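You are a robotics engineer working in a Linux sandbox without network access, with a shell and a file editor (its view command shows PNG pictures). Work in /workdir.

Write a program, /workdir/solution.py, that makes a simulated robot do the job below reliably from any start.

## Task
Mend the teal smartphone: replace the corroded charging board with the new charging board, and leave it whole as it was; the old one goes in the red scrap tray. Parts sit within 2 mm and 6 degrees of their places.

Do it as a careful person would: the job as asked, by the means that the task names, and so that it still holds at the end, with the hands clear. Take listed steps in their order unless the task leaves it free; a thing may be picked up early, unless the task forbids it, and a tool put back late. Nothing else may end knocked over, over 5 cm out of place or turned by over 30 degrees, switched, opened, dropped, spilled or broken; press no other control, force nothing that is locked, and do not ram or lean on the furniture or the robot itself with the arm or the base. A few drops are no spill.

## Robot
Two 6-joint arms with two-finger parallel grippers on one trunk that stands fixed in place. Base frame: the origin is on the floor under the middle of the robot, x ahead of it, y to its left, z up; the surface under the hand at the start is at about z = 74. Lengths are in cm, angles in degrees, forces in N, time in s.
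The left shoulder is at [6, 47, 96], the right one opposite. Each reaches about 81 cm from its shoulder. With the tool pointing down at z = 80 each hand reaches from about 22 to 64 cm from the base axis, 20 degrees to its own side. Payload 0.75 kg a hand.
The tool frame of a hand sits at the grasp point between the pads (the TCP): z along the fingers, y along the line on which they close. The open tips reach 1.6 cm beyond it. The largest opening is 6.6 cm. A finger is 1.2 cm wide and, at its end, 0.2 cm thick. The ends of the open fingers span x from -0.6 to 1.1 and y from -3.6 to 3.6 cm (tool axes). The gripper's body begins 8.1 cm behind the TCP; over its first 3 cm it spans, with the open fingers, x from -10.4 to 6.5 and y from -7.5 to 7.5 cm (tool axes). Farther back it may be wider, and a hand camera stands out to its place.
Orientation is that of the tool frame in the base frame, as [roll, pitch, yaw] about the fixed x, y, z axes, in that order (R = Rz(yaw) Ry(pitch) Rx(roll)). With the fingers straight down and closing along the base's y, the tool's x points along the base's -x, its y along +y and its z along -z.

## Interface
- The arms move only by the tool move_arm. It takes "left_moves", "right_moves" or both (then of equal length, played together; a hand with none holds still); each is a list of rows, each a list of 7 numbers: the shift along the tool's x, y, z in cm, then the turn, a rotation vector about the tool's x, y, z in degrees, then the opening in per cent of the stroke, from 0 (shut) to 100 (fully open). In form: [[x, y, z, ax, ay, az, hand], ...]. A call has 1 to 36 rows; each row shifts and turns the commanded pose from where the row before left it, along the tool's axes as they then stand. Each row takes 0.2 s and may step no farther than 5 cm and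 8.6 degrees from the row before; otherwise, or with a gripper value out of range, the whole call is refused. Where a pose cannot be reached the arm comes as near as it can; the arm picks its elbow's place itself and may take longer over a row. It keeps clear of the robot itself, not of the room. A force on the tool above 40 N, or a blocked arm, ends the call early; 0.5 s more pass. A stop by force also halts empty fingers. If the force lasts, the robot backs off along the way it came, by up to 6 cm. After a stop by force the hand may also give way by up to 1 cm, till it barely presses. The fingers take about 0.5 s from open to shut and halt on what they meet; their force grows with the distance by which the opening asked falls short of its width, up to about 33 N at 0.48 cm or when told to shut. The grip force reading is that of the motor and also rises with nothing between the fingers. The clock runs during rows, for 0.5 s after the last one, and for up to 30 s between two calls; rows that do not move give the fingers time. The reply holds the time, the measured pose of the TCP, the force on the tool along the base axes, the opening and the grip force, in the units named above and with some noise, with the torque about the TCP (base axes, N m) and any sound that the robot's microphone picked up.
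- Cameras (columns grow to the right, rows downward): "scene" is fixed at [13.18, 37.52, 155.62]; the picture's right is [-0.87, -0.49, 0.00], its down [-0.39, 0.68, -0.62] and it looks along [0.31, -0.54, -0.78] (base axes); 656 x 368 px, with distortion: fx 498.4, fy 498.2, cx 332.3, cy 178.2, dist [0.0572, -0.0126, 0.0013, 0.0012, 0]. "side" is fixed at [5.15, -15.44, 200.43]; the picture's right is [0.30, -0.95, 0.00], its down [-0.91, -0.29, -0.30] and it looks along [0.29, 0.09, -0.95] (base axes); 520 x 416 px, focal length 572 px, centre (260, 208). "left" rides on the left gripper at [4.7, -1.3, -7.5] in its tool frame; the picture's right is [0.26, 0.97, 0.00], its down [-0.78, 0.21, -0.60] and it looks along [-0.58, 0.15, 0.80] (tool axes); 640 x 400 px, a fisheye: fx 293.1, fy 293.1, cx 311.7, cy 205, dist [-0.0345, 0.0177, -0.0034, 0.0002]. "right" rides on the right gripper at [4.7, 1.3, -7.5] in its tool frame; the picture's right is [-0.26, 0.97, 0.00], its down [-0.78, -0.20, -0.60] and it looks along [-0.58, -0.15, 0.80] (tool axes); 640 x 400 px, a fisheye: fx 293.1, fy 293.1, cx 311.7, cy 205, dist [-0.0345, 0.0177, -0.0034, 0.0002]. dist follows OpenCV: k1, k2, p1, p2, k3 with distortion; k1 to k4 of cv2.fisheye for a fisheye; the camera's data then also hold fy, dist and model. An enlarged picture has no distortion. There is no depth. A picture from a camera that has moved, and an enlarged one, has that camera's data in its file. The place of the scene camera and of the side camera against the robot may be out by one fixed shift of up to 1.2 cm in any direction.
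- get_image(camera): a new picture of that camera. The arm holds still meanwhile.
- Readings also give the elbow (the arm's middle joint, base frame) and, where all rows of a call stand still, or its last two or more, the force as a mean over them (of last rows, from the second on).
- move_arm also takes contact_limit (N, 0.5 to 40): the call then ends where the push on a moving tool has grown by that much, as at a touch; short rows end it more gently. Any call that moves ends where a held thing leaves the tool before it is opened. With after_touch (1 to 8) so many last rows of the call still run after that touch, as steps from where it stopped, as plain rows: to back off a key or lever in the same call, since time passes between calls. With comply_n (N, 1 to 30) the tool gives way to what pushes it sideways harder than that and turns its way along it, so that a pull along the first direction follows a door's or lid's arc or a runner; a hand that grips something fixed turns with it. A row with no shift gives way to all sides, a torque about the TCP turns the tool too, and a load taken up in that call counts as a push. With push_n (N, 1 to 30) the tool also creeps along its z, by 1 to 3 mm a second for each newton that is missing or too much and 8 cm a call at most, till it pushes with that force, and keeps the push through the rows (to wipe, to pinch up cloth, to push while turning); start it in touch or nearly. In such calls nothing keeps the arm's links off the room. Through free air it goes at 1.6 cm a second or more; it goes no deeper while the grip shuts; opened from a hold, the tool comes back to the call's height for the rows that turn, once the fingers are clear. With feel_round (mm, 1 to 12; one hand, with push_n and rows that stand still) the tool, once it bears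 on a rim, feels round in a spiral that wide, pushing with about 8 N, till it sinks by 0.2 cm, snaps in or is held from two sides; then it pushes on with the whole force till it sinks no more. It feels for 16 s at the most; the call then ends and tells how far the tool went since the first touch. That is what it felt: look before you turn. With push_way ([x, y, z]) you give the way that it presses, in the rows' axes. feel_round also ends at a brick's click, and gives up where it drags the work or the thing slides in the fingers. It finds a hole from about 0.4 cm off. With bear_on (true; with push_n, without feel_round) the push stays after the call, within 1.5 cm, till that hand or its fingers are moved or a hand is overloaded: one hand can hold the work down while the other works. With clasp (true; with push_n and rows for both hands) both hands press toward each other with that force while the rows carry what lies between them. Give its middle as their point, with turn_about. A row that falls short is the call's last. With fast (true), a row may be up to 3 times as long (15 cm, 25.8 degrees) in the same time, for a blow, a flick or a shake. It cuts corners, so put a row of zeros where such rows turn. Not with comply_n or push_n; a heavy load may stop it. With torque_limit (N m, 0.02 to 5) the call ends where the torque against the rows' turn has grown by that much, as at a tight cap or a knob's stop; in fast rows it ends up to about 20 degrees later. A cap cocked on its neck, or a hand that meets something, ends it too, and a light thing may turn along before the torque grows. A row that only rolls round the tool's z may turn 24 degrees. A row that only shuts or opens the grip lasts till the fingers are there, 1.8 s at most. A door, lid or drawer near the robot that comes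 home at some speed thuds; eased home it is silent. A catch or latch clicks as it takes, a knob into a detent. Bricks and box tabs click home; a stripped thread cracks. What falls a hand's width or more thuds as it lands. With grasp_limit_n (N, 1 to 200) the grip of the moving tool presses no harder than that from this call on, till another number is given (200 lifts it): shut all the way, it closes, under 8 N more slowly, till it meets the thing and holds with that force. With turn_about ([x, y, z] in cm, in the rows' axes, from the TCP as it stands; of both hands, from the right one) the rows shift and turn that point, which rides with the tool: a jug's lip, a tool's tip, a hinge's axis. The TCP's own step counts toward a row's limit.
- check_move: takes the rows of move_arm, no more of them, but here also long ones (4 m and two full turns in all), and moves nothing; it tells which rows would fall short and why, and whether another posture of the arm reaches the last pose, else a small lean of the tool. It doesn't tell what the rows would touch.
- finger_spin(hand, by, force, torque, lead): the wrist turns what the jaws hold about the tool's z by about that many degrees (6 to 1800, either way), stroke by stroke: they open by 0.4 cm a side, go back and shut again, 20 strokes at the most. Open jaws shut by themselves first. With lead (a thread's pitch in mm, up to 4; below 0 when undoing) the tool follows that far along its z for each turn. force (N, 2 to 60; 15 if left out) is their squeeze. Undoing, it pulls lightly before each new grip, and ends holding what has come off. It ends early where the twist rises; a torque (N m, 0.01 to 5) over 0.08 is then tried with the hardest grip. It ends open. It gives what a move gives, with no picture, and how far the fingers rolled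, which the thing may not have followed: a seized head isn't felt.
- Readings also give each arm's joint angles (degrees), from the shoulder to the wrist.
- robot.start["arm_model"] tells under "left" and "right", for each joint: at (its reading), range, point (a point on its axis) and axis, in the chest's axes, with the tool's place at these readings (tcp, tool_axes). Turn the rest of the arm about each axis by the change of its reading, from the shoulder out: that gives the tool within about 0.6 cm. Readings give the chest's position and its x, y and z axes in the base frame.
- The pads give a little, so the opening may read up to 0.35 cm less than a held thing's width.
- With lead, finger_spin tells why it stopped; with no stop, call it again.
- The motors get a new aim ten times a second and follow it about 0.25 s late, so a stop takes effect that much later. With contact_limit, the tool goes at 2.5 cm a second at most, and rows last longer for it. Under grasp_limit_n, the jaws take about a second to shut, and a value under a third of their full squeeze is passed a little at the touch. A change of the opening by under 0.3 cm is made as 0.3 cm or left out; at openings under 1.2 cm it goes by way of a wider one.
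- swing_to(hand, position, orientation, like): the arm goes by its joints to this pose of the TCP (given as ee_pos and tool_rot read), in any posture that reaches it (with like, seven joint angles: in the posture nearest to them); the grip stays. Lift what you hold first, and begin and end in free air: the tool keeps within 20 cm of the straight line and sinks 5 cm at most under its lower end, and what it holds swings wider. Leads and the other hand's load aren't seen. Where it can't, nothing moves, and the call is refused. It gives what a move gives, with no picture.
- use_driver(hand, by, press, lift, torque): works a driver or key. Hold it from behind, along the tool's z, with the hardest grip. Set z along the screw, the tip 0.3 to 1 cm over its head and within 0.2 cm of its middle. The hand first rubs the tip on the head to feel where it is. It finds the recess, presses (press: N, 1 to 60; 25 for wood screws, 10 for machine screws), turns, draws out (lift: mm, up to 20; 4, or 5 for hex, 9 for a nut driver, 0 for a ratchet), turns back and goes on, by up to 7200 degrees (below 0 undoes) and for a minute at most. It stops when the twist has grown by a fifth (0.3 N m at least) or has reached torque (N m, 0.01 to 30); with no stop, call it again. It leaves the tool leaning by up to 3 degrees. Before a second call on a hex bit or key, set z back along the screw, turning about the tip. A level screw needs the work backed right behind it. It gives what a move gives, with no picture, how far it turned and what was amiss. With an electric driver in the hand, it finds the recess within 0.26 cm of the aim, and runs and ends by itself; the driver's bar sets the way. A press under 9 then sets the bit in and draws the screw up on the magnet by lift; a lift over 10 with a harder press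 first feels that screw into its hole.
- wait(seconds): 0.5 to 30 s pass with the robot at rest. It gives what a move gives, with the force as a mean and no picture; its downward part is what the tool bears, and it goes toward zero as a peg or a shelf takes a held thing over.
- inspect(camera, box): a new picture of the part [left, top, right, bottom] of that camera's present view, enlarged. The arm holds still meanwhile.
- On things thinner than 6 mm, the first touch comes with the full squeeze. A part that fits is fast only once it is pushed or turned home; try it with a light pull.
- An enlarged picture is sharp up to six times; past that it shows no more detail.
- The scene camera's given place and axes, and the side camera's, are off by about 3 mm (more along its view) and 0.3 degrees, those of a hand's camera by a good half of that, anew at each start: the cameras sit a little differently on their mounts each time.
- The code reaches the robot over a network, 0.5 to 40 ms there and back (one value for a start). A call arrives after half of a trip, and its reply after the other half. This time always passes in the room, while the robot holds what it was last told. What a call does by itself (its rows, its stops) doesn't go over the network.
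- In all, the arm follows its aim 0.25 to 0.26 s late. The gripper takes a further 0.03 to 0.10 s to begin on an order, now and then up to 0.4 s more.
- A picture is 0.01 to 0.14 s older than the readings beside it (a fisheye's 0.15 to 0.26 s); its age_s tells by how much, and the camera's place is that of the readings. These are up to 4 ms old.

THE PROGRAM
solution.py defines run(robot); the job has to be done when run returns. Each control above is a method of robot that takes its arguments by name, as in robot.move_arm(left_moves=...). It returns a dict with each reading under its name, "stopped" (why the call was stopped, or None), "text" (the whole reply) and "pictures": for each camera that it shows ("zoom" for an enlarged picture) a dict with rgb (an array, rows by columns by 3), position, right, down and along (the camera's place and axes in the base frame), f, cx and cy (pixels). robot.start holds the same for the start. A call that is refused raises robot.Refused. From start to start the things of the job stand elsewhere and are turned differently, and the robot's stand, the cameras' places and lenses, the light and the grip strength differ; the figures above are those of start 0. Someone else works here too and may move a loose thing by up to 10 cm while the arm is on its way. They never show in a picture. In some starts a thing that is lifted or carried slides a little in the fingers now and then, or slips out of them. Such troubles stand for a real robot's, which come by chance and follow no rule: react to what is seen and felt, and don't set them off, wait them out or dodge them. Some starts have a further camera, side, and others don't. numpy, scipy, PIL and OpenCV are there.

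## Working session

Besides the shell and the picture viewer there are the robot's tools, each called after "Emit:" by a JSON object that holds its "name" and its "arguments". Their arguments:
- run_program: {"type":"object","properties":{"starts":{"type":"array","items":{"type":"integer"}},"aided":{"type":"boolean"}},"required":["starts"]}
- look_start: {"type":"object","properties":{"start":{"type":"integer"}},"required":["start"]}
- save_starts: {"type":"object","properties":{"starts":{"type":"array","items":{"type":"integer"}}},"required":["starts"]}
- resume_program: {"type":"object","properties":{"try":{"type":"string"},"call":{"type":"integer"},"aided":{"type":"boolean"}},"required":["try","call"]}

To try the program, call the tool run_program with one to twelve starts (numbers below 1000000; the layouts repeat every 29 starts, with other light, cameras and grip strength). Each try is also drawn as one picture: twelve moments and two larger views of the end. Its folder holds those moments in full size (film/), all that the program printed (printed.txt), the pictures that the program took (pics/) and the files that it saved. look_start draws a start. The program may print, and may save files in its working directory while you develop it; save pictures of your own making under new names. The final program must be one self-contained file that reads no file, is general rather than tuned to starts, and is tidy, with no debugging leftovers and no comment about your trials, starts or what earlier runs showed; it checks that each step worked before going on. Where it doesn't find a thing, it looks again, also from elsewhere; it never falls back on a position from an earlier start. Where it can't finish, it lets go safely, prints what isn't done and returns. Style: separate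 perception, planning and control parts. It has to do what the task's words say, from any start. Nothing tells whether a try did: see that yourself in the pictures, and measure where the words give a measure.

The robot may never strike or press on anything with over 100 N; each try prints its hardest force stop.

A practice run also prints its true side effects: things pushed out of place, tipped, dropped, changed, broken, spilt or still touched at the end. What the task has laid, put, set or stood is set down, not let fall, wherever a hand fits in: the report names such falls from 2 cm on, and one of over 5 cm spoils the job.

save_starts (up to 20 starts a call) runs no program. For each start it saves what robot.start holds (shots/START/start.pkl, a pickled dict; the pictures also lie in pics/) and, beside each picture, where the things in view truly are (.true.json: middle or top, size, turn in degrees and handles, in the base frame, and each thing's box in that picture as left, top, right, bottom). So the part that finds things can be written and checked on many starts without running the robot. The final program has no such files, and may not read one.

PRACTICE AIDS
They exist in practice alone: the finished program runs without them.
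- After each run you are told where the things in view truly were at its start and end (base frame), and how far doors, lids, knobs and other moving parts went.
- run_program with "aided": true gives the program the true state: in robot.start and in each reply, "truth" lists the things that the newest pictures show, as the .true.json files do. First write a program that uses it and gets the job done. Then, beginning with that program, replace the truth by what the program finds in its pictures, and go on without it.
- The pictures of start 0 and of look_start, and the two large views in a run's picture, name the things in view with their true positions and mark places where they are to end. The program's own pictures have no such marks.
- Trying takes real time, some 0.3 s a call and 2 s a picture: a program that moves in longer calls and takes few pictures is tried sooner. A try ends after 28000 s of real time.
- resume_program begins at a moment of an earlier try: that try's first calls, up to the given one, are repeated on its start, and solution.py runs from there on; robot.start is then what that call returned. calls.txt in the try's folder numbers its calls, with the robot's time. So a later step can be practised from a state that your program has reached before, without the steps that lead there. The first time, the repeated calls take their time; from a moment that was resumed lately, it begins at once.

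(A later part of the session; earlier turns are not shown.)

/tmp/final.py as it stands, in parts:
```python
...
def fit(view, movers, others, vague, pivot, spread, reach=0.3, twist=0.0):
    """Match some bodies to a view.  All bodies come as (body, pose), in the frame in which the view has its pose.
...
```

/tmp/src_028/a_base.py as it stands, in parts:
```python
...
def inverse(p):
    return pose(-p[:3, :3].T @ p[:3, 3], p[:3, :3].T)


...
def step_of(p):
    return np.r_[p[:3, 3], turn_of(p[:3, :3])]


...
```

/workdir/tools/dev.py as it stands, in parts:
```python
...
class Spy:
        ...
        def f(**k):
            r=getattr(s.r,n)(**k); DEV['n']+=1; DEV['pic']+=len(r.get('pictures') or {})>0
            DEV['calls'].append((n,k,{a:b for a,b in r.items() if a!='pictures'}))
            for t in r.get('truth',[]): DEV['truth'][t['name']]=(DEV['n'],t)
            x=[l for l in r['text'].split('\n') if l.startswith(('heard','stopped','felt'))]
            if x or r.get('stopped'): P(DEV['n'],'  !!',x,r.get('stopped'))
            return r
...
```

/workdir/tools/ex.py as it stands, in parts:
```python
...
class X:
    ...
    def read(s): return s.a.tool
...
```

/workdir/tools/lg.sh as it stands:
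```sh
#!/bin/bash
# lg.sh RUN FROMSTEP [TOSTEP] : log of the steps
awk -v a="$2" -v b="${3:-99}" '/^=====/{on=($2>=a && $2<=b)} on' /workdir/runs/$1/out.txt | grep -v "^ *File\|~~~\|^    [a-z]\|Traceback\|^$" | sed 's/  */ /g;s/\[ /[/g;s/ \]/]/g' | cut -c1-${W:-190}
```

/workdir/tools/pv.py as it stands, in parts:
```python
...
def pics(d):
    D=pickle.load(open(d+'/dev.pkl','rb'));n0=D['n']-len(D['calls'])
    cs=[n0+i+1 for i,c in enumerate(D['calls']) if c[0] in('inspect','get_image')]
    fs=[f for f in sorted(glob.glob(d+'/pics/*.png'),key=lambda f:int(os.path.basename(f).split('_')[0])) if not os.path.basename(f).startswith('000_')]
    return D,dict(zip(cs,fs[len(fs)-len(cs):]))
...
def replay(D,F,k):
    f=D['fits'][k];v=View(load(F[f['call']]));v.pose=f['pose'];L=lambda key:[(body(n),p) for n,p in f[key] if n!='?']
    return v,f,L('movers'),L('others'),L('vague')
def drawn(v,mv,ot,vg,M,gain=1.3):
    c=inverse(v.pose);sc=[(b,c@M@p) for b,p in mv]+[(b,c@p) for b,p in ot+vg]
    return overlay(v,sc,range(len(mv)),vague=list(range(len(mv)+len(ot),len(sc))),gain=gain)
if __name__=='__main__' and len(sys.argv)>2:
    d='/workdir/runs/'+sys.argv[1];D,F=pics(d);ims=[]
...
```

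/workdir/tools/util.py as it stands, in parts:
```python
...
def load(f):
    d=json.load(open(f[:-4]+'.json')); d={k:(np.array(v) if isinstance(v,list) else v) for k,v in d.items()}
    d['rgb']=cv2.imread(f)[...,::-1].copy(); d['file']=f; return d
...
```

Emit:
{"name": "run_program", "arguments": {"starts": [0,2,13,20,9,15,6,14], "aided": true}}

```text
start 0: the program ran to its end; ended at 588 s after 517 calls; force stops 0; side effects: none; picture: runs/029_start0/film.png
truly, at the start (base frame, cm): new charging board middle [43.0, 8.0, 75.3], turned -90.0 degrees; smartphone frame middle [48.8, -4.5, 76.0], turned -90.0 degrees; teal back cover middle [48.8, -4.5, 76.3], turned -90.0 degrees; scrap top [34.6, -7.0, 74.4], turned -84.0 degrees; display module middle [45.5, -31.2, 75.3], turned -90.0 degrees; red scrap tray middle [34.6, -7.0, 75.1], turned -84.0 degrees; earpiece capsule middle [45.5, -37.3, 75.3], turned -90.0 degrees; white torch lamp middle [45.5, -42.0, 75.4], turned -90.0 degrees; round loudspeaker middle [56.0, -31.2, 75.4], turned -90.0 degrees; rubber keypad middle [45.5, -48.0, 75.4], turned -90.0 degrees; grey chassis middle [58.0, -39.0, 75.7], turned -90.0 degrees; front housing middle [58.0, -48.0, 75.6], turned -90.0 degrees; smartphone leaflet middle [72.4, -6.9, 87.3], turned -93.0 degrees
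truly, at the end (base frame, cm): new charging board middle [43.8, -4.5, 75.9], turned -90.0 degrees; white battery middle [47.9, -4.5, 76.0], turned -90.0 degrees; square loudspeaker middle [43.8, -2.9, 76.2], turned -90.0 degrees; smartphone frame middle [48.8, -4.5, 76.0], turned -90.0 degrees; connector guard middle [43.8, -5.1, 76.4], turned -90.0 degrees; teal back cover middle [48.8, -4.5, 76.3], turned -90.0 degrees; corroded charging board middle [34.5, -7.2, 74.6], turned -90.0 degrees; scrap top [34.6, -7.0, 74.4], turned -84.0 degrees; earpiece capsule middle [45.5, -37.3, 75.3], turned -90.0 degrees; white torch lamp middle [45.5, -42.0, 75.4], turned -90.0 degrees; display module middle [45.5, -31.2, 75.3], turned -90.0 degrees; rubber keypad middle [45.5, -48.0, 75.4], turned -90.0 degrees; round loudspeaker middle [56.0, -31.2, 75.4], turned -90.0 degrees; grey chassis middle [58.0, -39.0, 75.7], turned -90.0 degrees; front housing middle [58.0, -48.0, 75.6], turned -90.0 degrees; red scrap tray middle [34.6, -7.0, 75.1], turned -84.0 degrees

start 2: the program ran to its end; ended at 224 s after 190 calls; force stops 0; side effects: none; picture: runs/029_start2/film.png
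truly, at the start (base frame, cm): new charging board middle [38.0, 13.0, 75.3], turned -90.0 degrees; smartphone frame middle [43.8, 0.5, 76.0], turned -90.0 degrees; teal back cover middle [43.8, 0.5, 76.3], turned -90.0 degrees; scrap top [48.5, 14.5, 74.4], turned -90.0 degrees; display module middle [40.5, -26.2, 75.3], turned -90.0 degrees; red scrap tray middle [48.5, 14.5, 75.1], turned -90.0 degrees; earpiece capsule middle [40.5, -32.3, 75.3], turned -90.0 degrees; round loudspeaker middle [51.0, -26.2, 75.4], turned -90.0 degrees; white torch lamp middle [40.5, -37.0, 75.4], turned -90.0 degrees; grey chassis middle [53.0, -34.0, 75.7], turned -90.0 degrees; rubber keypad middle [40.5, -43.0, 75.4], turned -90.0 degrees; smartphone leaflet middle [72.2, -1.3, 87.3], turned -91.0 degrees
truly, at the end (base frame, cm): new charging board middle [38.0, 13.0, 75.3], turned -90.0 degrees; white battery middle [29.2, -10.5, 74.2], turned -180.0 degrees; square loudspeaker middle [36.4, 20.3, 74.4], turned -90.0 degrees; charging coil middle [32.1, 18.1, 74.3], turned -90.0 degrees; smartphone frame middle [43.8, 0.5, 75.9], turned -90.0 degrees; amber link cable middle [29.9, -16.7, 74.2], turned -93.0 degrees; connector guard middle [28.1, 19.1, 74.2], turned 0.0 degrees; teal back cover middle [29.2, 0.4, 74.5], turned -179.0 degrees; corroded charging board middle [38.8, 0.5, 75.9], turned -90.0 degrees; scrap top [48.5, 14.5, 74.4], turned -90.0 degrees; white torch lamp middle [40.5, -37.0, 75.4], turned -90.0 degrees; earpiece capsule middle [40.5, -32.3, 75.3], turned -90.0 degrees; rubber keypad middle [40.5, -43.0, 75.4], turned -90.0 degrees; display module middle [40.5, -26.2, 75.3], turned -90.0 degrees; grey chassis middle [53.0, -34.0, 75.7], turned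 -90.0 degrees; round loudspeaker middle [51.0, -26.2, 75.4], turned -90.0 degrees
FAILED Trouble('there is no room on the bench for the link cable')

start 13: the program ran to its end; ended at 222 s after 180 calls; force stops 0; side effects: none; picture: runs/029_start13/film.png
truly, at the start (base frame, cm): new charging board middle [38.0, 13.0, 75.3], turned -90.0 degrees; smartphone frame middle [43.8, 0.5, 76.0], turned -90.0 degrees; teal back cover middle [43.8, 0.5, 76.3], turned -90.0 degrees; scrap top [28.0, 9.1, 74.4], turned 33.0 degrees; display module middle [40.5, -26.2, 75.3], turned -90.0 degrees; red scrap tray middle [28.0, 9.1, 75.1], turned 33.0 degrees; earpiece capsule middle [40.5, -32.3, 75.3], turned -90.0 degrees; round loudspeaker middle [51.0, -26.2, 75.4], turned -90.0 degrees; white torch lamp middle [40.5, -37.0, 75.4], turned -90.0 degrees; grey chassis middle [53.0, -34.0, 75.7], turned -90.0 degrees; rubber keypad middle [40.5, -43.0, 75.4], turned -90.0 degrees; smartphone leaflet middle [71.2, -6.0, 87.3], turned -84.0 degrees; front housing middle [53.0, -43.0, 75.6], turned -90.0 degrees
truly, at the end (base frame, cm): new charging board middle [38.0, 13.0, 75.3], turned -90.0 degrees; white battery middle [44.8, 11.0, 74.2], turned -90.0 degrees; square loudspeaker middle [37.8, 20.6, 74.4], turned -91.0 degrees; charging coil middle [51.0, 11.4, 74.3], turned -90.0 degrees; smartphone frame middle [43.8, 0.5, 76.0], turned -90.0 degrees; amber link cable middle [29.9, -16.3, 74.2], turned -91.0 degrees; connector guard middle [34.9, 20.4, 74.2], turned -1.0 degrees; teal back cover middle [29.1, -6.7, 74.5], turned -180.0 degrees; corroded charging board middle [38.8, 0.5, 75.9], turned -90.0 degrees; scrap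 top [28.0, 9.1, 74.4], turned 33.0 degrees; white torch lamp middle [40.5, -37.0, 75.4], turned -90.0 degrees; rubber keypad middle [40.5, -43.0, 75.4], turned -90.0 degrees; earpiece capsule middle [40.5, -32.3, 75.3], turned -90.0 degrees; display module middle [40.5, -26.2, 75.3], turned -90.0 degrees; grey chassis middle [53.0, -34.0, 75.7], turned -90.0 degrees; front housing middle [53.0, -43.0, 75.6], turned -90.0 degrees
FAILED Trouble('there is no room on the bench for the link cable')

start 20: the program ran to its end; ended at 481 s after 412 calls; force stops 0; side effects: none; picture: runs/029_start20/film.png
truly, at the start (base frame, cm): new charging board middle [48.0, -2.0, 75.3], turned -90.0 degrees; smartphone frame middle [53.8, -14.5, 76.0], turned -90.0 degrees; teal back cover middle [53.8, -14.5, 76.3], turned -90.0 degrees; scrap top [57.2, -2.6, 74.4], turned 174.0 degrees; display module middle [50.5, -41.2, 75.3], turned -90.0 degrees; earpiece capsule middle [50.5, -47.3, 75.3], turned -90.0 degrees; round loudspeaker middle [61.0, -41.2, 75.4], turned -90.0 degrees; red scrap tray middle [57.2, -2.6, 75.1], turned 174.0 degrees; grey chassis middle [63.0, -49.0, 75.7], turned -90.0 degrees; rubber keypad middle [50.5, -58.0, 75.4], turned -90.0 degrees
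truly, at the end (base frame, cm): new charging board middle [48.8, -14.5, 75.9], turned -90.0 degrees; white battery middle [52.9, -14.5, 76.0], turned -90.0 degrees; square loudspeaker middle [27.9, -5.2, 74.4], turned -90.0 degrees; charging coil middle [41.6, -6.5, 74.3], turned -90.0 degrees; smartphone frame middle [53.8, -14.5, 76.0], turned -90.0 degrees; amber link cable middle [52.8, -15.3, 75.9], turned -90.0 degrees; connector guard middle [36.2, -21.2, 74.2], turned -1.0 degrees; teal back cover middle [36.8, -14.7, 74.5], turned -91.0 degrees; corroded charging board middle [55.4, -1.1, 74.6], turned -29.0 degrees; scrap top [57.3, -2.4, 74.4], turned 174.0 degrees; display module middle [50.5, -41.2, 75.3], turned -90.0 degrees; earpiece capsule middle [50.5, -47.3, 75.3], turned -90.0 degrees; white torch lamp middle [50.5, -52.0, 75.4], turned -90.0 degrees; rubber keypad middle [50.5, -58.0, 75.4], turned -90.0 degrees; round loudspeaker middle [61.0, -41.2, 75.4], turned -90.0 degrees; grey chassis middle [63.0, -49.0, 75.7], turned -90.0 degrees
FAILED Trouble("the left hand's camera does not find the holder")

start 9: the program ran to its end; ended at 630 s after 557 calls; force stops 0; side effects: none; picture: runs/029_start9/film.png
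truly, at the start (base frame, cm): new charging board middle [43.0, 8.0, 75.3], turned -90.0 degrees; smartphone frame middle [48.8, -4.5, 76.0], turned -90.0 degrees; teal back cover middle [48.8, -4.5, 76.3], turned -90.0 degrees; scrap top [53.5, 9.5, 74.4], turned -90.0 degrees; display module middle [45.5, -31.2, 75.3], turned -90.0 degrees; earpiece capsule middle [45.5, -37.3, 75.3], turned -90.0 degrees; round loudspeaker middle [56.0, -31.2, 75.4], turned -90.0 degrees; white torch lamp middle [45.5, -42.0, 75.4], turned -90.0 degrees; red scrap tray middle [53.5, 9.5, 75.1], turned -90.0 degrees; grey chassis middle [58.0, -39.0, 75.7], turned -90.0 degrees; rubber keypad middle [45.5, -48.0, 75.4], turned -90.0 degrees; smartphone leaflet middle [74.7, -10.3, 87.3], turned -85.0 degrees; front housing middle [58.0, -48.0, 75.6], turned -90.0 degrees
truly, at the end (base frame, cm): new charging board middle [43.8, -4.5, 75.9], turned -89.0 degrees; white battery middle [47.9, -4.5, 76.0], turned -90.0 degrees; charging coil middle [48.0, -4.5, 76.2], turned -90.0 degrees; smartphone frame middle [48.8, -4.5, 76.0], turned -90.0 degrees; amber link cable middle [47.8, -5.3, 75.9], turned -90.0 degrees; teal back cover middle [48.8, -4.5, 76.3], turned -90.0 degrees; corroded charging board middle [54.6, 11.7, 74.6], turned -119.0 degrees; scrap top [53.5, 9.5, 74.4], turned -90.0 degrees; earpiece capsule middle [45.5, -37.3, 75.3], turned -90.0 degrees; white torch lamp middle [45.5, -42.0, 75.4], turned -90.0 degrees; display module middle [45.5, -31.2, 75.3], turned -90.0 degrees; rubber keypad middle [45.5, -48.0, 75.4], turned -90.0 degrees; round loudspeaker middle [56.0, -31.2, 75.4], turned -90.0 degrees; grey chassis middle [58.0, -39.0, 75.7], turned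 -90.0 degrees; front housing middle [58.0, -48.0, 75.6], turned -90.0 degrees; red scrap tray middle [53.5, 9.5, 75.1], turned -90.0 degrees

start 15: the program ran to its end; ended at 429 s after 362 calls; force stops 3, the hardest at 40 N; side effects: none; picture: runs/029_start15/film.png
truly, at the start (base frame, cm): new charging board middle [43.0, 3.0, 75.3], turned -90.0 degrees; smartphone frame middle [48.8, -9.5, 76.0], turned -90.0 degrees; teal back cover middle [48.8, -9.5, 76.3], turned -90.0 degrees; scrap top [34.7, 3.1, 74.4], turned -91.0 degrees; red scrap tray middle [34.7, 3.1, 75.1], turned -91.0 degrees; display module middle [45.5, -36.2, 75.3], turned -90.0 degrees; earpiece capsule middle [45.5, -42.3, 75.3], turned -90.0 degrees
truly, at the end (base frame, cm): new charging board middle [43.8, -9.5, 75.9], turned -90.0 degrees; white battery middle [35.8, -18.1, 74.2], turned -92.0 degrees; square loudspeaker middle [26.3, -3.9, 74.4], turned -90.0 degrees; charging coil middle [30.3, -18.3, 74.3], turned -92.0 degrees; smartphone frame middle [48.8, -9.5, 76.0], turned -90.0 degrees; amber link cable middle [47.8, -10.3, 76.1], turned -90.0 degrees; connector guard middle [26.4, -16.7, 74.2], turned -1.0 degrees; teal back cover middle [31.7, -10.3, 74.5], turned -91.0 degrees; corroded charging board middle [34.9, 3.1, 74.6], turned -89.0 degrees; scrap top [34.7, 3.1, 74.4], turned -91.0 degrees; display module middle [45.5, -36.2, 75.3], turned -90.0 degrees; earpiece capsule middle [45.5, -42.3, 75.3], turned -90.0 degrees; white torch lamp middle [45.5, -47.0, 75.4], turned -90.0 degrees; rubber keypad middle [45.5, -53.0, 75.4], turned -90.0 degrees; round loudspeaker middle [56.0, -36.2, 75.4], turned -90.0 degrees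; grey chassis middle [58.0, -44.0, 75.7], turned -90.0 degrees
FAILED Trouble('the right arm stopped: stopped in row 3 (right hand): the force on the tool passed its limit at 40 N (the readings are from after the stop); the commanded pose is now the measured one')
While letting go: the right arm stopped: stopped in row 5 (right hand): the force on the tool passed its limit at 40 N (the readings are from after the stop); the commanded pose is now the measured one.

start 6: the program ran to its end; ended at 567 s after 528 calls; force stops 0; side effects: none; picture: runs/029_start6/film.png
truly, at the start (base frame, cm): new charging board middle [43.0, 18.0, 75.3], turned -90.0 degrees; smartphone frame middle [48.8, 5.5, 76.0], turned -90.0 degrees; teal back cover middle [48.8, 5.5, 76.3], turned -90.0 degrees; scrap top [53.5, 19.5, 74.4], turned -90.0 degrees; display module middle [45.5, -21.2, 75.3], turned -90.0 degrees; earpiece capsule middle [45.5, -27.3, 75.3], turned -90.0 degrees; round loudspeaker middle [56.0, -21.2, 75.4], turned -90.0 degrees; white torch lamp middle [45.5, -32.0, 75.4], turned -90.0 degrees; red scrap tray middle [53.5, 19.5, 75.1], turned -90.0 degrees; grey chassis middle [58.0, -29.0, 75.7], turned -90.0 degrees; rubber keypad middle [45.5, -38.0, 75.4], turned -90.0 degrees
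truly, at the end (base frame, cm): new charging board middle [43.8, 5.5, 75.9], turned -90.0 degrees; white battery middle [47.9, 5.5, 76.0], turned -90.0 degrees; square loudspeaker middle [43.8, 7.0, 76.2], turned -90.0 degrees; charging coil middle [48.1, 5.4, 76.2], turned -90.0 degrees; smartphone frame middle [48.8, 5.5, 75.9], turned -90.0 degrees; amber link cable middle [47.9, 4.7, 75.9], turned -90.0 degrees; connector guard middle [43.8, 4.9, 76.4], turned -90.0 degrees; teal back cover middle [48.8, 5.5, 76.3], turned -90.0 degrees; corroded charging board middle [53.6, 19.2, 74.6], turned -89.0 degrees; scrap top [53.7, 19.3, 74.4], turned -90.0 degrees; rubber keypad middle [45.5, -38.0, 75.4], turned -90.0 degrees; white torch lamp middle [45.5, -32.0, 75.4], turned -90.0 degrees; earpiece capsule middle [45.5, -27.3, 75.3], turned -90.0 degrees; display module middle [45.5, -21.2, 75.3], turned -90.0 degrees; front housing middle [58.0, -38.0, 75.6], turned -90.0 degrees; grey chassis middle [58.0, -29.0, 75.7], turned -90.0 degrees

start 14: the program ran to its end; ended at 146 s after 112 calls; force stops 0; side effects: none; picture: runs/029_start14/film.png
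truly, at the start (base frame, cm): new charging board middle [38.0, 18.0, 75.3], turned -90.0 degrees; smartphone frame middle [43.8, 5.5, 76.0], turned -90.0 degrees; teal back cover middle [43.8, 5.5, 76.3], turned -90.0 degrees; scrap top [48.5, 19.5, 74.4], turned -90.0 degrees; display module middle [40.5, -21.2, 75.3], turned -90.0 degrees; earpiece capsule middle [40.5, -27.3, 75.3], turned -90.0 degrees; round loudspeaker middle [51.0, -21.2, 75.4], turned -90.0 degrees; white torch lamp middle [40.5, -32.0, 75.4], turned -90.0 degrees; red scrap tray middle [48.5, 19.5, 75.1], turned -90.0 degrees; grey chassis middle [53.0, -29.0, 75.7], turned -90.0 degrees; rubber keypad middle [40.5, -38.0, 75.4], turned -90.0 degrees; smartphone leaflet middle [71.1, 0.5, 87.3], turned -92.0 degrees; front housing middle [53.0, -38.0, 75.6], turned -90.0 degrees
truly, at the end (base frame, cm): new charging board middle [38.0, 18.0, 75.3], turned -90.0 degrees; smartphone frame middle [30.6, 19.9, 74.5], turned 0.0 degrees; teal back cover middle [30.6, 19.9, 74.9], turned 0.0 degrees; scrap top [48.5, 19.5, 74.4], turned -90.0 degrees; rubber keypad middle [40.5, -38.0, 75.4], turned -90.0 degrees; white torch lamp middle [40.5, -32.0, 75.4], turned -90.0 degrees; earpiece capsule middle [40.5, -27.3, 75.3], turned -90.0 degrees; display module middle [40.5, -21.2, 75.3], turned -90.0 degrees; front housing middle [53.0, -38.0, 75.6], turned -90.0 degrees; grey chassis middle [53.0, -29.0, 75.7], turned -90.0 degrees; red scrap tray middle [48.5, 19.5, 75.1], turned -90.0 degrees; round loudspeaker middle [51.0, -21.2, 75.4], turned -90.0 degrees; green main board middle [53.0, -58.0, 75.3], turned -90.0 degrees; yellow battery middle [40.5, -72.2, 75.4], turned -90.0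 degrees; keypad phone leaflet middle [74.4, -48.0, 87.3], turned -90.0 degrees
FAILED Trouble('the holder is not to be seen')
```

```bash
cd /workdir; W=170 tools/lg.sh 029_start14 1 | head -50; echo; for s in 2 13; do W=170 tools/lg.sh 029_start$s 6 | tail -22; done
```

```text
===== 1 take out the back cover call 9 real 68 cpu 22
14 pick back cover 1.17 [-0. -0.01 -1.21] | l tip [-1.5 -0.02 1.86] F [-3. 3. 3.] gap 6.59 off [0.2 0.4]
16 pick back cover 0.0 [-0.05 -0.08 -0.07] | l tip [-1.46 -0.09 0.72] F [3. -4. 4.] gap 6.59 off [0.1 0.7]
17 grip 0 [-0.06 -0.03 -0.03] | l tip [-1.45 -0.03 0.68] F [-2. 1. 5.] gap 5.74 off [0.1 0.7]
18 lift 0.45 [-0.01 0.02 0.03]
19 !! ['heard: pop, pop'] None
19 lift 1.0 [-0.16 0.16 0.76]
22 spot check back cover 6845 0 0
26 set back cover 0.45 | l tip [-14.49 -1.38 -0.73] F [-6. 10. 13.] gap 5.74 off [1.2 0.2]
27 spot back cover [-13.5 14.5 -0.92] 90.0 [0]
30 spot check back cover 6574 0 0
34 set back cover 0.42 | l tip [-13.5 13.15 -0.77] F [-8. 10. 15.] gap 5.74 off [1.4 0.4]
35 spot back cover [-14.5 0. -0.92] 90.0 [0]
38 spot check back cover 6322 0 0
42 set back cover 0.44 | l tip [-14.42 -1.46 -0.74] F [-9. 14. 15.] gap 5.74 off [1.1 0.3]
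43 spot back cover [-13.5 14.5 -0.92] 90.0 [0]
46 spot check back cover 6701 0 0
50 set back cover 0.4 | l tip [-13.53 13.09 -0.78] F [-3. 3. 17.] gap 5.74 off [1.5 0.1]
51 spot back cover [-14.5 0. -0.92] 90.0 [0]
54 spot check back cover 6388 0 0
58 set back cover 0.44 | l tip [-14.43 -1.53 -0.74] F [-6. 13. 14.] gap 5.74 off [1.1 0.3]
59 spot back cover [-13.5 14.5 -0.92] 90.0 [0]
62 spot check back cover 6600 0 0
66 set back cover 0.42 | l tip [-13.51 13.08 -0.76] F [-3. 3. 17.] gap 5.74 off [1.6 0.1]
67 TROUBLE no bare place is to be found for the back cover
70 spot check back cover 6464 0 0
74 set back cover 0.41 | l tip [-13.5 13.16 -0.77] F [-3. 0. 13.] gap 5.74 off [1.3 0.2]
75 spot back cover [-14.5 0. -0.92] 90.0 [0]
78 spot check back cover 6507 0 0
82 set back cover 0.46 | l tip [-14.38 -1.5 -0.72] F [-6. 10. 11.] gap 5.74 off [1.1 0.3]
83 spot back cover [-13.5 14.5 -0.92] 90.0 [0]
86 spot check back cover 6727 0 0
90 set back cover 0.39 | l tip [-13.48 13.12 -0.79] F [-6. 7. 15.] gap 5.74 off [1.3 0.2]
95 resembles back cover 0.69
95 lies back cover [-13.43 14.66 -0.88] 90.12 0.23
 T new -5.8,12.5,-0.1 y0 t0 z-0.3 | frame -13.2,14.4,-0.9 y90 t0 z-1.4 | cover -13.2,14.4,-0.5 y90 t0 z-1.0
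===== 2 take out the charging coil call 95 real 281 cpu 25
97 fit#46 HOLDER r0.7 0.21/900 [-0.03 0.01 -0.38] [0.1 -0. -0.] 0.3s
97 TROUBLE the holder is not to be seen
100 fit#48 HOLDER r0.7 0.15/900 [-0.24 0. -0.28] [0.3 -1.1 0.2] 0.3s
100 TROUBLE the holder is not to be seen
103 fit#50 HOLDER r0.7 0.16/900 [-0.25 0.01 -0.37] [0.2 -1. 0.1] 0.3s
103 TROUBLE the holder is not to be seen
106 fit#52 HOLDER r0.7 0.20/900 [-0. -0.02 -0.36] [0.1 0. -0.1] 0.3s
106 TROUBLE the holder is not to be seen
109 fit#54 HOLDER r0.7 0.20/900 [-0.01 -0.01 -0.39] [0. -0. -0.1] 0.3s
109 TROUBLE the holder is not to be seen
FAILED File "solution.py", line 1787, in run
<run_path>.Trouble: the holder is not to be seen

===== 6 take out the link cable call 155 real 331 cpu 28
166 pick link cable 0.71 [0.04 -0.03 -0.68] | r tip [2.76 -0.85 1.35] F [6. 8. -2.] gap 2.2 off [-0.6 0.2]
169 pick link cable 0.0 [-0.01 -0.02 -0.04] | r tip [2.81 -0.84 0.71] F [2. 3. -1.] gap 2.2 off [-0.7 0.7]
170 !! ['heard: pop'] None
170 grip 20 [-0.07 0. -0.05] | r tip [2.88 -0.82 0.72] F [-4. -8. 0.] gap 1.28 off [-0.6 0.6]
171 lift 0.45 [-0.06 -0.11 0.34]
172 lift 1.0 [-0.03 -0.09 1.11]
172 TROUBLE there is no room on the bench for the link cable
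173 TROUBLE there is no room on the bench for the link cable
174 TROUBLE there is no room on the bench for the link cable
175 TROUBLE there is no room on the bench for the link cable
176 TROUBLE there is no room on the bench for the link cable
<run_path>.Trouble: there is no room on the bench for the link cable
 T old -5,0,0.5 y0 t0 z0.3 | cable -0.9,-0.8,2.8 y-1 t0 z2.5
177 spot link cable [-14. -17. -1.15] 0.0 [20]
179 spot check link cable 2967 0 824
183 set link cable -0.08 | r tip [-10.31 -17.15 -1.06] F [-3. -7. 11.] gap 1.28 off [1.5 0.2]
188 resembles link cable 0.93
188 lies link cable [-14.03 -17.04 -1.14] -0.74 0.02
===== 6 take out the link cable call 146 real 330 cpu 33
157 pick link cable 0.71 [-0.01 0. -0.75] | r tip [2.84 -0.79 1.42] F [0. 1. 1.] gap 2.18 off [-0.2 0.4]
159 pick link cable 0.0 [0.05 -0.07 0.03] | r tip [2.8 -0.86 0.65] F [-3. -4. 5.] gap 2.18 off [0.6 0.3]
160 grip 20 [0.03 0.01 -0.02] | r tip [2.81 -0.79 0.69] F [4. 7. 6.] gap 1.28 off [0.5 0.4]
161 !! ['heard: pop'] None
161 lift 0.45 [-0.03 -0.02 0.33]
162 lift 1.0 [0.03 0.04 0.97]
162 TROUBLE there is no room on the bench for the link cable
163 TROUBLE there is no room on the bench for the link cable
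164 TROUBLE there is no room on the bench for the link cable
165 TROUBLE there is no room on the bench for the link cable
166 TROUBLE there is no room on the bench for the link cable
<run_path>.Trouble: there is no room on the bench for the link cable
 T cable -1,-0.9,2.5 y0 t1 z2.2
167 spot link cable [-14. -16.75 -1.15] 0.0 [20]
169 spot check link cable 2972 0 939
173 set link cable -0.04 | r tip [-10.35 -16.82 -1.05] F [-2. -2. 10.] gap 1.28 off [1.5 0.2]
178 resembles link cable 0.94
178 lies link cable [-13.98 -16.76 -1.14] -0.68 0.02
```

```bash
cd /workdir && W=170 tools/lg.sh 029_start20 11 | head -30;  W=200 tools/lg.sh 029_start15 9 | grep -v "seat " | tail -42
```

```text
===== 11 fit the loudspeaker call 340 real 633 cpu 43
343 resembles loudspeaker -0.03
343 TROUBLE the loudspeaker is not where it was
346 fit#254 SPEAKER r0.5 0.00/0 [0. 0. 0.] [0. 0. 0.] 0.0s
346 fit#255 SPEAKER r0.5 0.00/0 [0. 0. 0.] [0. 0. 0.] 0.0s
346 fit#256 SPEAKER r0.5 0.00/0 [0. 0. 0.] [0. 0. 0.] 0.0s
346 fit#257 SPEAKER r0.5 0.00/0 [0. 0. 0.] [0. 0. 0.] 0.0s
346 search loudspeaker 0.35 None
358 TROUBLE the left hand's camera does not find the holder
363 fit#267 SPEAKER r0.5 0.00/0 [0. 0. 0.] [0. 0. 0.] 0.0s
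363 fit#268 SPEAKER r0.5 0.00/0 [0. 0. 0.] [0. 0. 0.] 0.0s
363 fit#269 SPEAKER r0.5 0.00/0 [0. 0. 0.] [0. 0. 0.] 0.0s
363 fit#270 SPEAKER r0.5 0.00/0 [0. 0. 0.] [0. 0. 0.] 0.0s
363 search loudspeaker 0.35 None
375 TROUBLE the left hand's camera does not find the holder
380 fit#280 SPEAKER r0.5 0.00/0 [0. 0. 0.] [0. 0. 0.] 0.0s
380 fit#281 SPEAKER r0.5 0.00/0 [0. 0. 0.] [0. 0. 0.] 0.0s
380 fit#282 SPEAKER r0.5 0.00/0 [0. 0. 0.] [0. 0. 0.] 0.0s
380 fit#283 SPEAKER r0.5 0.00/0 [0. 0. 0.] [0. 0. 0.] 0.0s
380 search loudspeaker 0.35 None
392 TROUBLE the left hand's camera does not find the holder
397 fit#293 SPEAKER r0.5 0.00/0 [0. 0. 0.] [0. 0. 0.] 0.0s
397 fit#294 SPEAKER r0.5 0.00/0 [0. 0. 0.] [0. 0. 0.] 0.0s
397 fit#295 SPEAKER r0.5 0.00/0 [0. 0. 0.] [0. 0. 0.] 0.0s
397 fit#296 SPEAKER r0.5 0.00/0 [0. 0. 0.] [0. 0. 0.] 0.0s
397 search loudspeaker 0.35 None
409 TROUBLE the left hand's camera does not find the holder
<run_path>.Trouble: the left hand's camera does not find the holder
 T spk -25.9,9.3,-1 y0 t0 z-1.4
294 TROUBLE the right arm stopped: stopped in row 3 (right hand): the held thing left the tool; the commanded pose is now the measured one
298 search link cable 0.35 None
300 search link cable 0.35 None
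302 search link cable 0.35 None
304 search link cable 0.35 None
306 search link cable 0.35 None
308 search link cable 0.35 None
310 search link cable 0.35 None
312 search link cable 0.35 None
314 search link cable 0.49 [6.14 -3.3 -1.7] yaw -0.6
316 search link cable 0.49 [6.14 -3.3 -1.7] yaw -0.6
318 search link cable 0.49 [6.14 -3.3 -1.7] yaw -0.6
320 search link cable 0.49 [6.14 -3.3 -1.7] yaw -0.6
327 search link cable 0.49 [6.14 -3.3 -1.7] yaw -0.6
329 search link cable 0.49 [6.14 -3.3 -1.7] yaw -0.6
334 fit#265 CABLE r0.4 0.04/77 [-0.29 0. -0.] [-0. 0. 0.2] 0.0s
334 fit#266 CABLE r0.4 0.45/75 [-0.11 0.11 -0.05] [0. 0.1 0.6] 0.1s
339 fit#270 CABLE r0.1 0.25/51 [-0. 0.03 -0.] [0. 0. 0.2] 0.0s
339 fit#271 CABLE r0.1 0.29/31 [-0.01 0.01 -0.09] [0. 0.3 0.1] 0.0s
339 pick link cable 0.71 [-0.02 -0.09 -0.81] | r tip [8.94 -4.22 -0.22] F [-10. -10. -2.] gap 2.23 off [-0.2 -0.2]
343 fit#275 CABLE r0.1 0.00/32 [-0.01 -0. -0.] [-0. 0. 0.] 0.0s
343 fit#276 CABLE r0.1 0.08/24 [-0.01 -0. -0.07] [0. 0.2 -0.] 0.0s
343 pick link cable 0.0 [-0.22 0.16 -0.49] | r tip [9.15 -3.98 -0.54] F [-14. -12. 9.] gap 2.27 off [1.7 0.1]
347 fit#280 CABLE r0.1 0.15/39 [-0.01 -0. -0.] [-0. 0. -0.] 0.0s
347 fit#281 CABLE r0.1 0.08/25 [-0.01 -0.01 -0.06] [-0. 0.2 -0.1] 0.0s
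347 pick link cable 0.0 [-0.23 0.17 -0.48] | r tip [9.15 -3.96 -0.55] F [7. 5. 12.] gap 2.25 off [2.2 0.4]
351 fit#285 CABLE r0.1 0.00/33 [-0. 0. -0.] [-0. 0. 0.] 0.0s
351 fit#286 CABLE r0.1 0.08/24 [-0.01 -0. -0.07] [0. 0.2 -0.] 0.0s
351 pick link cable 0.0 [-0.23 0.14 -0.47] | r tip [9.16 -3.99 -0.56] F [-4. -5. 11.] gap 2.29 off [2.2 0.8]
355 fit#290 CABLE r0.1 0.17/40 [-0. -0. -0.] [-0. 0. -0.] 0.0s
355 fit#291 CABLE r0.1 0.12/26 [-0.01 -0.01 -0.06] [-0. 0.2 -0.1] 0.0s
355 pick link cable 0.0 [-0.23 0.12 -0.46] | r tip [9.15 -4.01 -0.56] F [-1. -3. 10.] gap 2.31 off [2.1 1.3]
356 grip 20 [-0.23 0.73 -0.56] | r tip [9.15 -3.4 -0.46] F [16. 12. 6.] gap 0.0 off [2.2 1.3]
357 TROUBLE the fingers did not close on the link cable
358 !! ['stopped in row 4 (right hand): the force on the tool passed its limit at 40 N (the readings are from after the stop); the commanded pose is now the measured one'] stopped in row 4 (right hand
358 TROUBLE the right arm stopped: stopped in row 4 (right hand): the force on the tool passed its limit at 40 N (the readings are from after the stop); the commanded pose is now the measured one
359 !! ['stopped in row 3 (right hand): the force on the tool passed its limit at 40 N (the readings are from after the stop); the commanded pose is now the measured one'] stopped in row 3 (right hand
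359 TROUBLE the right arm stopped: stopped in row 3 (right hand): the force on the tool passed its limit at 40 N (the readings are from after the stop); the commanded pose is now the measured one
FAILED (job,'attempt') else step(*args)
<run_path>.Trouble: the right arm stopped: stopped in row 3 (right hand): the force on the tool passed its limit at 40 N (the readings are from after the stop); the commanded pose is now the measured 
 T cable -1,-0.8,0.7 y0 t0 z0.4
360 !! ['stopped in row 5 (right hand): the force on the tool passed its limit at 40 N (the readings are from after the stop); the commanded pose is now the measured one'] stopped in row 5 (right hand
```

```bash
cd /workdir && grep -H "TROUBLE\|!!.*stop" runs/029_start{0,9,6}/out.txt | cut -c6-200; W=170 tools/lg.sh 029_start15 9 | head -16; for s in 0 9 6 15 20; do grep -h -A1 "^[0-9]* check \|^[0-9]* side \|  tilt " runs/029_start$s/out.txt | grep "check \| T " | sed 's/  */ /g;s/\[ /[/g;s/ \]/]/g' | cut -c1-100 | paste - - ; done; python3 tools/pv.py 029_start14 14 16 22
```

```text
029_start9/out.txt:507 TROUBLE the back cover did not drop into its seat
029_start6/out.txt:361 TROUBLE the loudspeaker did not drop into its seat
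===== 9 fit the link cable call 250 real 451 cpu 33
253 resembles link cable 0.95
256 resembles link cable 0.89
256 pick link cable 0.71 [0.05 -0.08 -0.73] | r tip [-10.84 -14.01 -0.38] F [-1. -0. 6.] gap 2.79 off [0.8 0.3]
259 touch 0.05 | r tip [-10.84 -13.91 -1.27] F [-9. -10. 17.] gap 2.83 off [1.7 0.1]
261 eased 0.0 [0.08 0.01 0.19] | r tip [-10.91 -13.89 -1.26] F [0. -2. -4.] gap 2.79 off [-0.8 0.2]
262 grip 10 [0.01 0.04 0.19] | r tip [-10.84 -13.86 -1.26] F [-2. -3. -0.] gap 1.28 off [-0.8 0.2]
263 lift 0.45 [-0.07 -0. 0.3]
264 lift 1.0 [-0.01 0.07 1.06]
267 seat link cable [0.04 -0.47 1.1] 0.54 [0.13 0. 0.17 0.13 -0.24 0.83]
270 seat link cable [-0.03 -0.05 0.71] 0.06 [0.13 -0. 0.17 0.12 -0.24 0.85]
275 seat link cable [-0.02 -0. 0.28] 0.02 [0.13 0. 0.17 0.1 -0.25 0.86]
280 side 180.0 1 [-0.03 -0.02 0.] 0.27 0.02
282 side 90.0 2 [-0.1 -0.09 0.] 0.2 0.03
282 tilt 0.82 [-0.95 -1.52 0.44]
282 tilt 0.98 [-0.25 -2.1 1.19]
261 check new board True [-0.04 -0. 0.02] 0.04 0.09	 T new -5,0,0.5 y0 t0 z0.3
291 check link cable True [-0.03 -0.02 0.13] 0.09 0.31	 T cable -0.9,-0.8,0.7 y0 t0 z0.4
332 check battery True [-0.03 0.01 0.04] 0.04 0.16	 T battery -0.9,0,0.6 y0 t0 z0.4
363 check loudspeaker True [0.03 -0.02 0.01] 0.04 0.02	 T spk -5,1.5,0.8 y0 t0 z0.4
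429 check connector guard True [-0.04 -0.03 0.13] 0.06 0.14	 T spk -5,1.6,0.8 y0 t0 z0.4 | guard -5,-0.6,1.1 y0 t0 z0.9
470 check charging coil True [0.01 0.02 0.01] 0.04 0.07	 T coil -0.8,0,0.8 y0 t0 z0.6
505 check back cover True [-0.04 -0. 0.11] 0.06 0.15	 T cover 0,0,1.1 y0 t0 z0.6
292 check new board True [-0.02 0.01 0.] 0.06 0.1	 T new -5,0,0.5 y1 t0 z0.3
323 check link cable True [-0.05 -0.03 0.14] 0.11 0.31	 T cable -1,-0.8,0.7 y0 t0 z0.4
369 check battery True [-0.06 0.03 0.08] 0.08 0.15	 T battery -0.9,0,0.6 y0 t0 z0.4
401 check loudspeaker True [0.01 -0. -0.01] 0.02 0.01	 T spk -5,1.6,0.8 y0 t0 z0.4
432 check connector guard True [-0.04 -0.04 0.12] 0.06 0.13	 T guard -5,-0.6,1.1 y0 t0 z0.9
476 check charging coil True [-0.01 0.04 0.05] 0.04 0.09	 T coil -0.8,0,0.8 y0 t0 z0.6
507 check back cover True [0.06 0.01 0.1] 0.14 0.12	 T cover 0,0,1.1 y1 t0 z0.6
541 check back cover True [0.08 0.01 0.08] 0.09 0.24	 T cover 0,0,1.1 y0 t0 z0.6
246 check new board True [-0.01 -0.03 0.03] 0.04 0.05	 T new -5,0,0.5 y0 t0 z0.3
278 check link cable True [-0.04 0.03 0.14] 0.05 0.28	 T cable -1,-0.8,0.7 y0 t0 z0.4
331 check battery True [-0.04 -0. 0.04] 0.04 0.11	 T battery -0.9,0,0.6 y0 t0 z0.4
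361 check loudspeaker True [-0.12 -0.07 0.12] 0.22 0.14	 T new -5,-0.1,0.5 y1 t0 z0.3 | frame 0,0,0.5 y0 t0 z0.0 | spk -5.1,1.4,0.9 y5 t7 z0.4
387 check loudspeaker True [-0.02 0.03 0.04] 0.05 0.04	 T new -5,0,0.5 y0 t0 z0.3 | spk -5,1.5,0.8 y0 t0 z0.4
432 check connector guard True [-0. -0.04 0.11] 0.04 0.13	 T guard -5,-0.6,1.1 y0 t0 z0.9
478 check charging coil True [0.05 -0.03 0.03] 0.06 0.06	 T coil -0.7,-0.1,0.8 y0 t0 z0.5
514 check back cover True [0.01 -0.01 0.1] 0.03 0.17	 T cover 0,0,1 y0 t0 z0.6
250 check new board True [-0.01 -0. 0.03] 0.04 0.04	 T new -5,0,0.5 y0 t0 z0.3
282 check link cable True [-0.06 -0.01 0.14] 0.13 0.29	 T cable -0.9,-0.8,0.7 y0 t0 z0.4
231 check new board True [-0.02 -0.02 -0.] 0.04 0.04	 T new -5,0,0.5 y0 t0 z0.3
267 check link cable True [0.06 -0.03 0.07] 0.1 0.16	 T cable -1,-0.8,0.7 y0 t0 z0.4
311 check battery True [0.09 -0.01 -0.1] 0.12 0.04	 T battery -0.9,0,0.6 y0 t0 z0.4
340 check battery True [0.02 0.01 -0.02] 0.03 -0.0	
```

View /workdir/view/a.png

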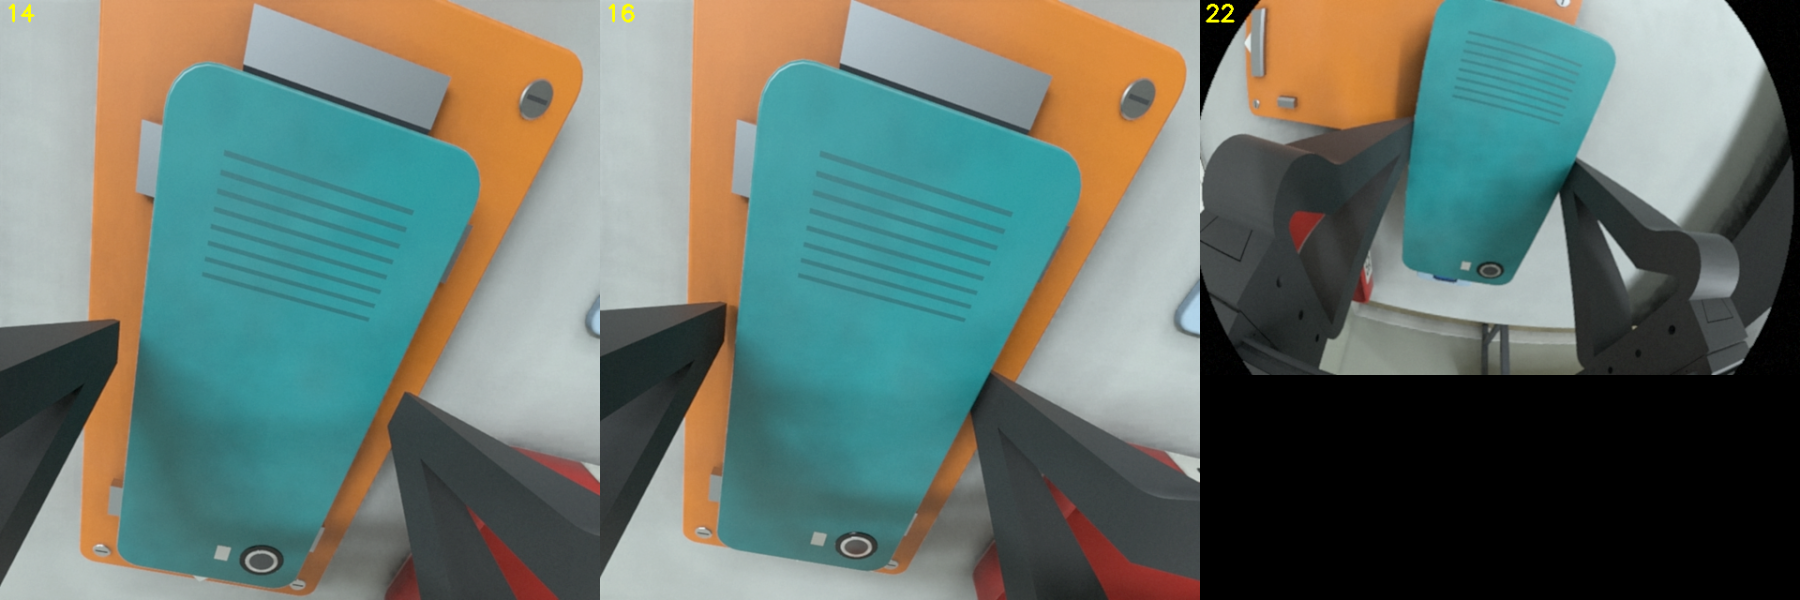

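```bash
cd /workdir && for r in runs/02[6-9]_start*; do [ -f $r/out.txt ] && { echo -n "${r#runs/} "; awk '/^===== 1 /{on=1} /^===== 2 /{on=0} on&&/grip|heard/' $r/out.txt | sed 's/  */ /g;s/| . tip//;s/F \[.*gap/gap/;s/off.*//;s/None//' | head -2 | tr '\n' ' '; grep "^[0-9]* press " $r/out.txt | sed 's/  */ /g;s/|.*//' | awk '{printf "%s ", $NF}'; python3 - <<EOF
import pickle,numpy as np,os
np.set_printoptions(precision=2,suppress=True)
exec(open('/workdir/src/a_base.py').read())
D=pickle.load(open('$r/dev.pkl','rb'))
print([(round(f['support'],2),step_of(inverse(f['pivot'])@f['motion']@f['pivot'])[:3]) for f in D['fits'] if f['movers'][0][0]==-1][:1])
EOF
}; done 2>&1 | sed 's/array//' | cut -c1-220
```

```text
026_start1 0.07] -0.01] [(0.9, ([-0.05, -0.09,  0.28]))]
027_start1 Traceback (most recent call last):
  File "<stdin>", line 4, in <module>
FileNotFoundError: [Errno 2] No such file or directory: 'runs/027_start1/dev.pkl'
028_start0 19 grip 10 [ 0.08 -0.01 -0.03]  [-1.52 -0. 0.77] gap 5.71  20 !! ['heard: pop']  [(0.92, ([-0.03,  0.14,  0.21]))]
028_start11 17 grip 10 [-0.07 0.01 0.01]  [-1.37 0.02 0.72] gap 5.7  18 !! ['heard: pop']  0.14] 0.08] [(0.93, ([ 0.07,  0.25, -0.03]))]
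028_start13 24 grip 10 [-0.04 0.01 -0.03]  [-1.41 0.01 0.77] gap 5.71  25 !! ['heard: pop']  [(0.98, ([-0.23, -0.04, -0.12]))]
028_start2 20 grip 15 [ 0.06 -0. 0.02]  [-1.47 -0. 0.76] gap 5.72  21 !! ['heard: pop']  [(0.85, ([-0.26,  0.12,  0.24]))]
028_start20 17 grip 0 [ 0.06 -0. -0.03]  [-1.57 -0. 0.68] gap 5.74  18 !! ['heard: pop']  0.08] ] [(0.73, ([ 0.01, -0.01, -0.02]))]
028_start7 21 !! ['heard: pop']  21 grip 0 [ 0.05 0.06 -0.23]  [-1.56 0.07 0.88] gap 5.72  0.04] 0.07] 0.12] [(0.76, ([-0.33,  0.02,  0.2 ]))]
029_start0 20 grip 10 [-0.09 0.04 -0.06]  [-1.35 0.04 0.79] gap 5.71  21 !! ['heard: pop']  0.1] 0.02] 0.11] [(0.93, ([-0.03,  0.14,  0.21]))]
029_start13 24 !! ['heard: pop']  24 grip 10 [-0.04 -0.05 -0.13]  [-1.41 -0.05 0.86] gap 5.71  [(0.98, ([-0.23, -0.04, -0.12]))]
029_start14 17 grip 0 [-0.06 -0.03 -0.03]  [-1.45 -0.03 0.68] gap 5.74  19 !! ['heard: pop, pop']  [(0.5, ([-0.13,  0.09, -0.02]))]
029_start15 28 !! ['heard: pop']  28 grip 0 [0.02 0.01 0.02]  [-1.53 0.02 0.63] gap 5.71  [(0.96, ([ 0.21,  0.02, -0.1 ]))]
029_start2 36 !! ['heard: pop']  36 grip 15 [-0.04 -0.05 -0.29]  [-1.36 -0.05 1.07] gap 5.72  [(0.84, ([-0.26,  0.12,  0.24]))]
029_start20 19 grip 0 [-0.04 -0.03 -0.06]  [-1.47 -0.03 0.71] gap 5.74  20 !! ['heard: pop']  0.06] [(0.72, ([ 0.01, -0.01, -0.02]))]
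029_start6 23 grip 10 [-0.04 -0.02 0. ]  [-1.4 -0.03 0.74] gap 5.71  24 !! ['heard: pop']  0.13] -0.03] 0.13] [(0.84, ([-0.11,  0.04,  0.39]))]
029_start9 21 !! ['heard: pop']  21 grip 10 [ 0.01 0.02 -0.28]  [-1.45 0.03 1.01] gap 5.71  0.13] 0.05] 0.11] [(0.94, ([-0.  ,  0.1 , -0.03]))]
```

```bash
cd /workdir && cat > /tmp/c1.py <<'EOF'
exec(open('/workdir/tools/pv.py').read().split("if __name__")[0])
ims=[]
for r in('029_start14','029_start20','028_start7'):
    D,F=pics('runs/'+r)
    k=[i for i,f in enumerate(D['fits']) if f['movers'][0][0]==-1][0]
    v,f,mv,ot,vg=replay(D,F,k)
    ims.append(cv2.resize(drawn(v,mv,ot,vg,f['motion']),(600,600)))
    for reach in(0.35,0.6,1.0):
      for sp in(0.2,0.4):
        r2=fit(v,mv,ot,vg,f['pivot'],[sp]*3+[0.2]*3,reach);print(r,reach,sp,round(r2.support,2),r2.count,step_of(inverse(f['pivot'])@r2.motion@f['pivot']))
cv2.imwrite('view/a.png',np.concatenate(ims,1))
EOF
python3 /tmp/c1.py
```

```text
029_start14 0.35 0.2 0.5 453 [-0.133  0.09  -0.016  0.087  0.04  -0.041]
029_start14 0.35 0.4 0.63 476 [-0.316  0.008  0.427  0.133  0.03  -0.078]
029_start14 0.6 0.2 0.63 475 [-0.313  0.01   0.412  0.128  0.058 -0.04 ]
029_start14 0.6 0.4 0.63 476 [-0.316  0.008  0.427  0.133  0.029 -0.077]
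029_start14 1.0 0.2 0.63 475 [-0.313  0.01   0.412  0.128  0.058 -0.04 ]
029_start14 1.0 0.4 0.63 476 [-0.316  0.008  0.427  0.133  0.03  -0.078]
029_start20 0.35 0.2 0.72 443 [ 0.005 -0.006 -0.02  -0.014  0.025  0.035]
029_start20 0.35 0.4 0.72 443 [ 0.005 -0.006 -0.02  -0.014  0.026  0.036]
029_start20 0.6 0.2 0.73 443 [ 0.005 -0.006 -0.02  -0.014  0.025  0.035]
029_start20 0.6 0.4 0.72 443 [ 0.005 -0.006 -0.02  -0.014  0.026  0.036]
029_start20 1.0 0.2 0.72 443 [ 0.005 -0.006 -0.02  -0.014  0.025  0.036]
029_start20 1.0 0.4 0.72 443 [ 0.005 -0.006 -0.02  -0.014  0.026  0.036]
028_start7 0.35 0.2 0.76 458 [-0.326  0.017  0.202  0.061  0.025 -0.089]
028_start7 0.35 0.4 0.76 459 [-0.327  0.017  0.205  0.065  0.016 -0.088]
028_start7 0.6 0.2 0.76 458 [-0.326  0.017  0.202  0.061  0.025 -0.089]
028_start7 0.6 0.4 0.76 459 [-0.327  0.017  0.205  0.065  0.016 -0.087]
028_start7 1.0 0.2 0.76 458 [-0.326  0.017  0.202  0.061  0.025 -0.089]
028_start7 1.0 0.4 0.76 459 [-0.327  0.017  0.205  0.065  0.016 -0.087]
```

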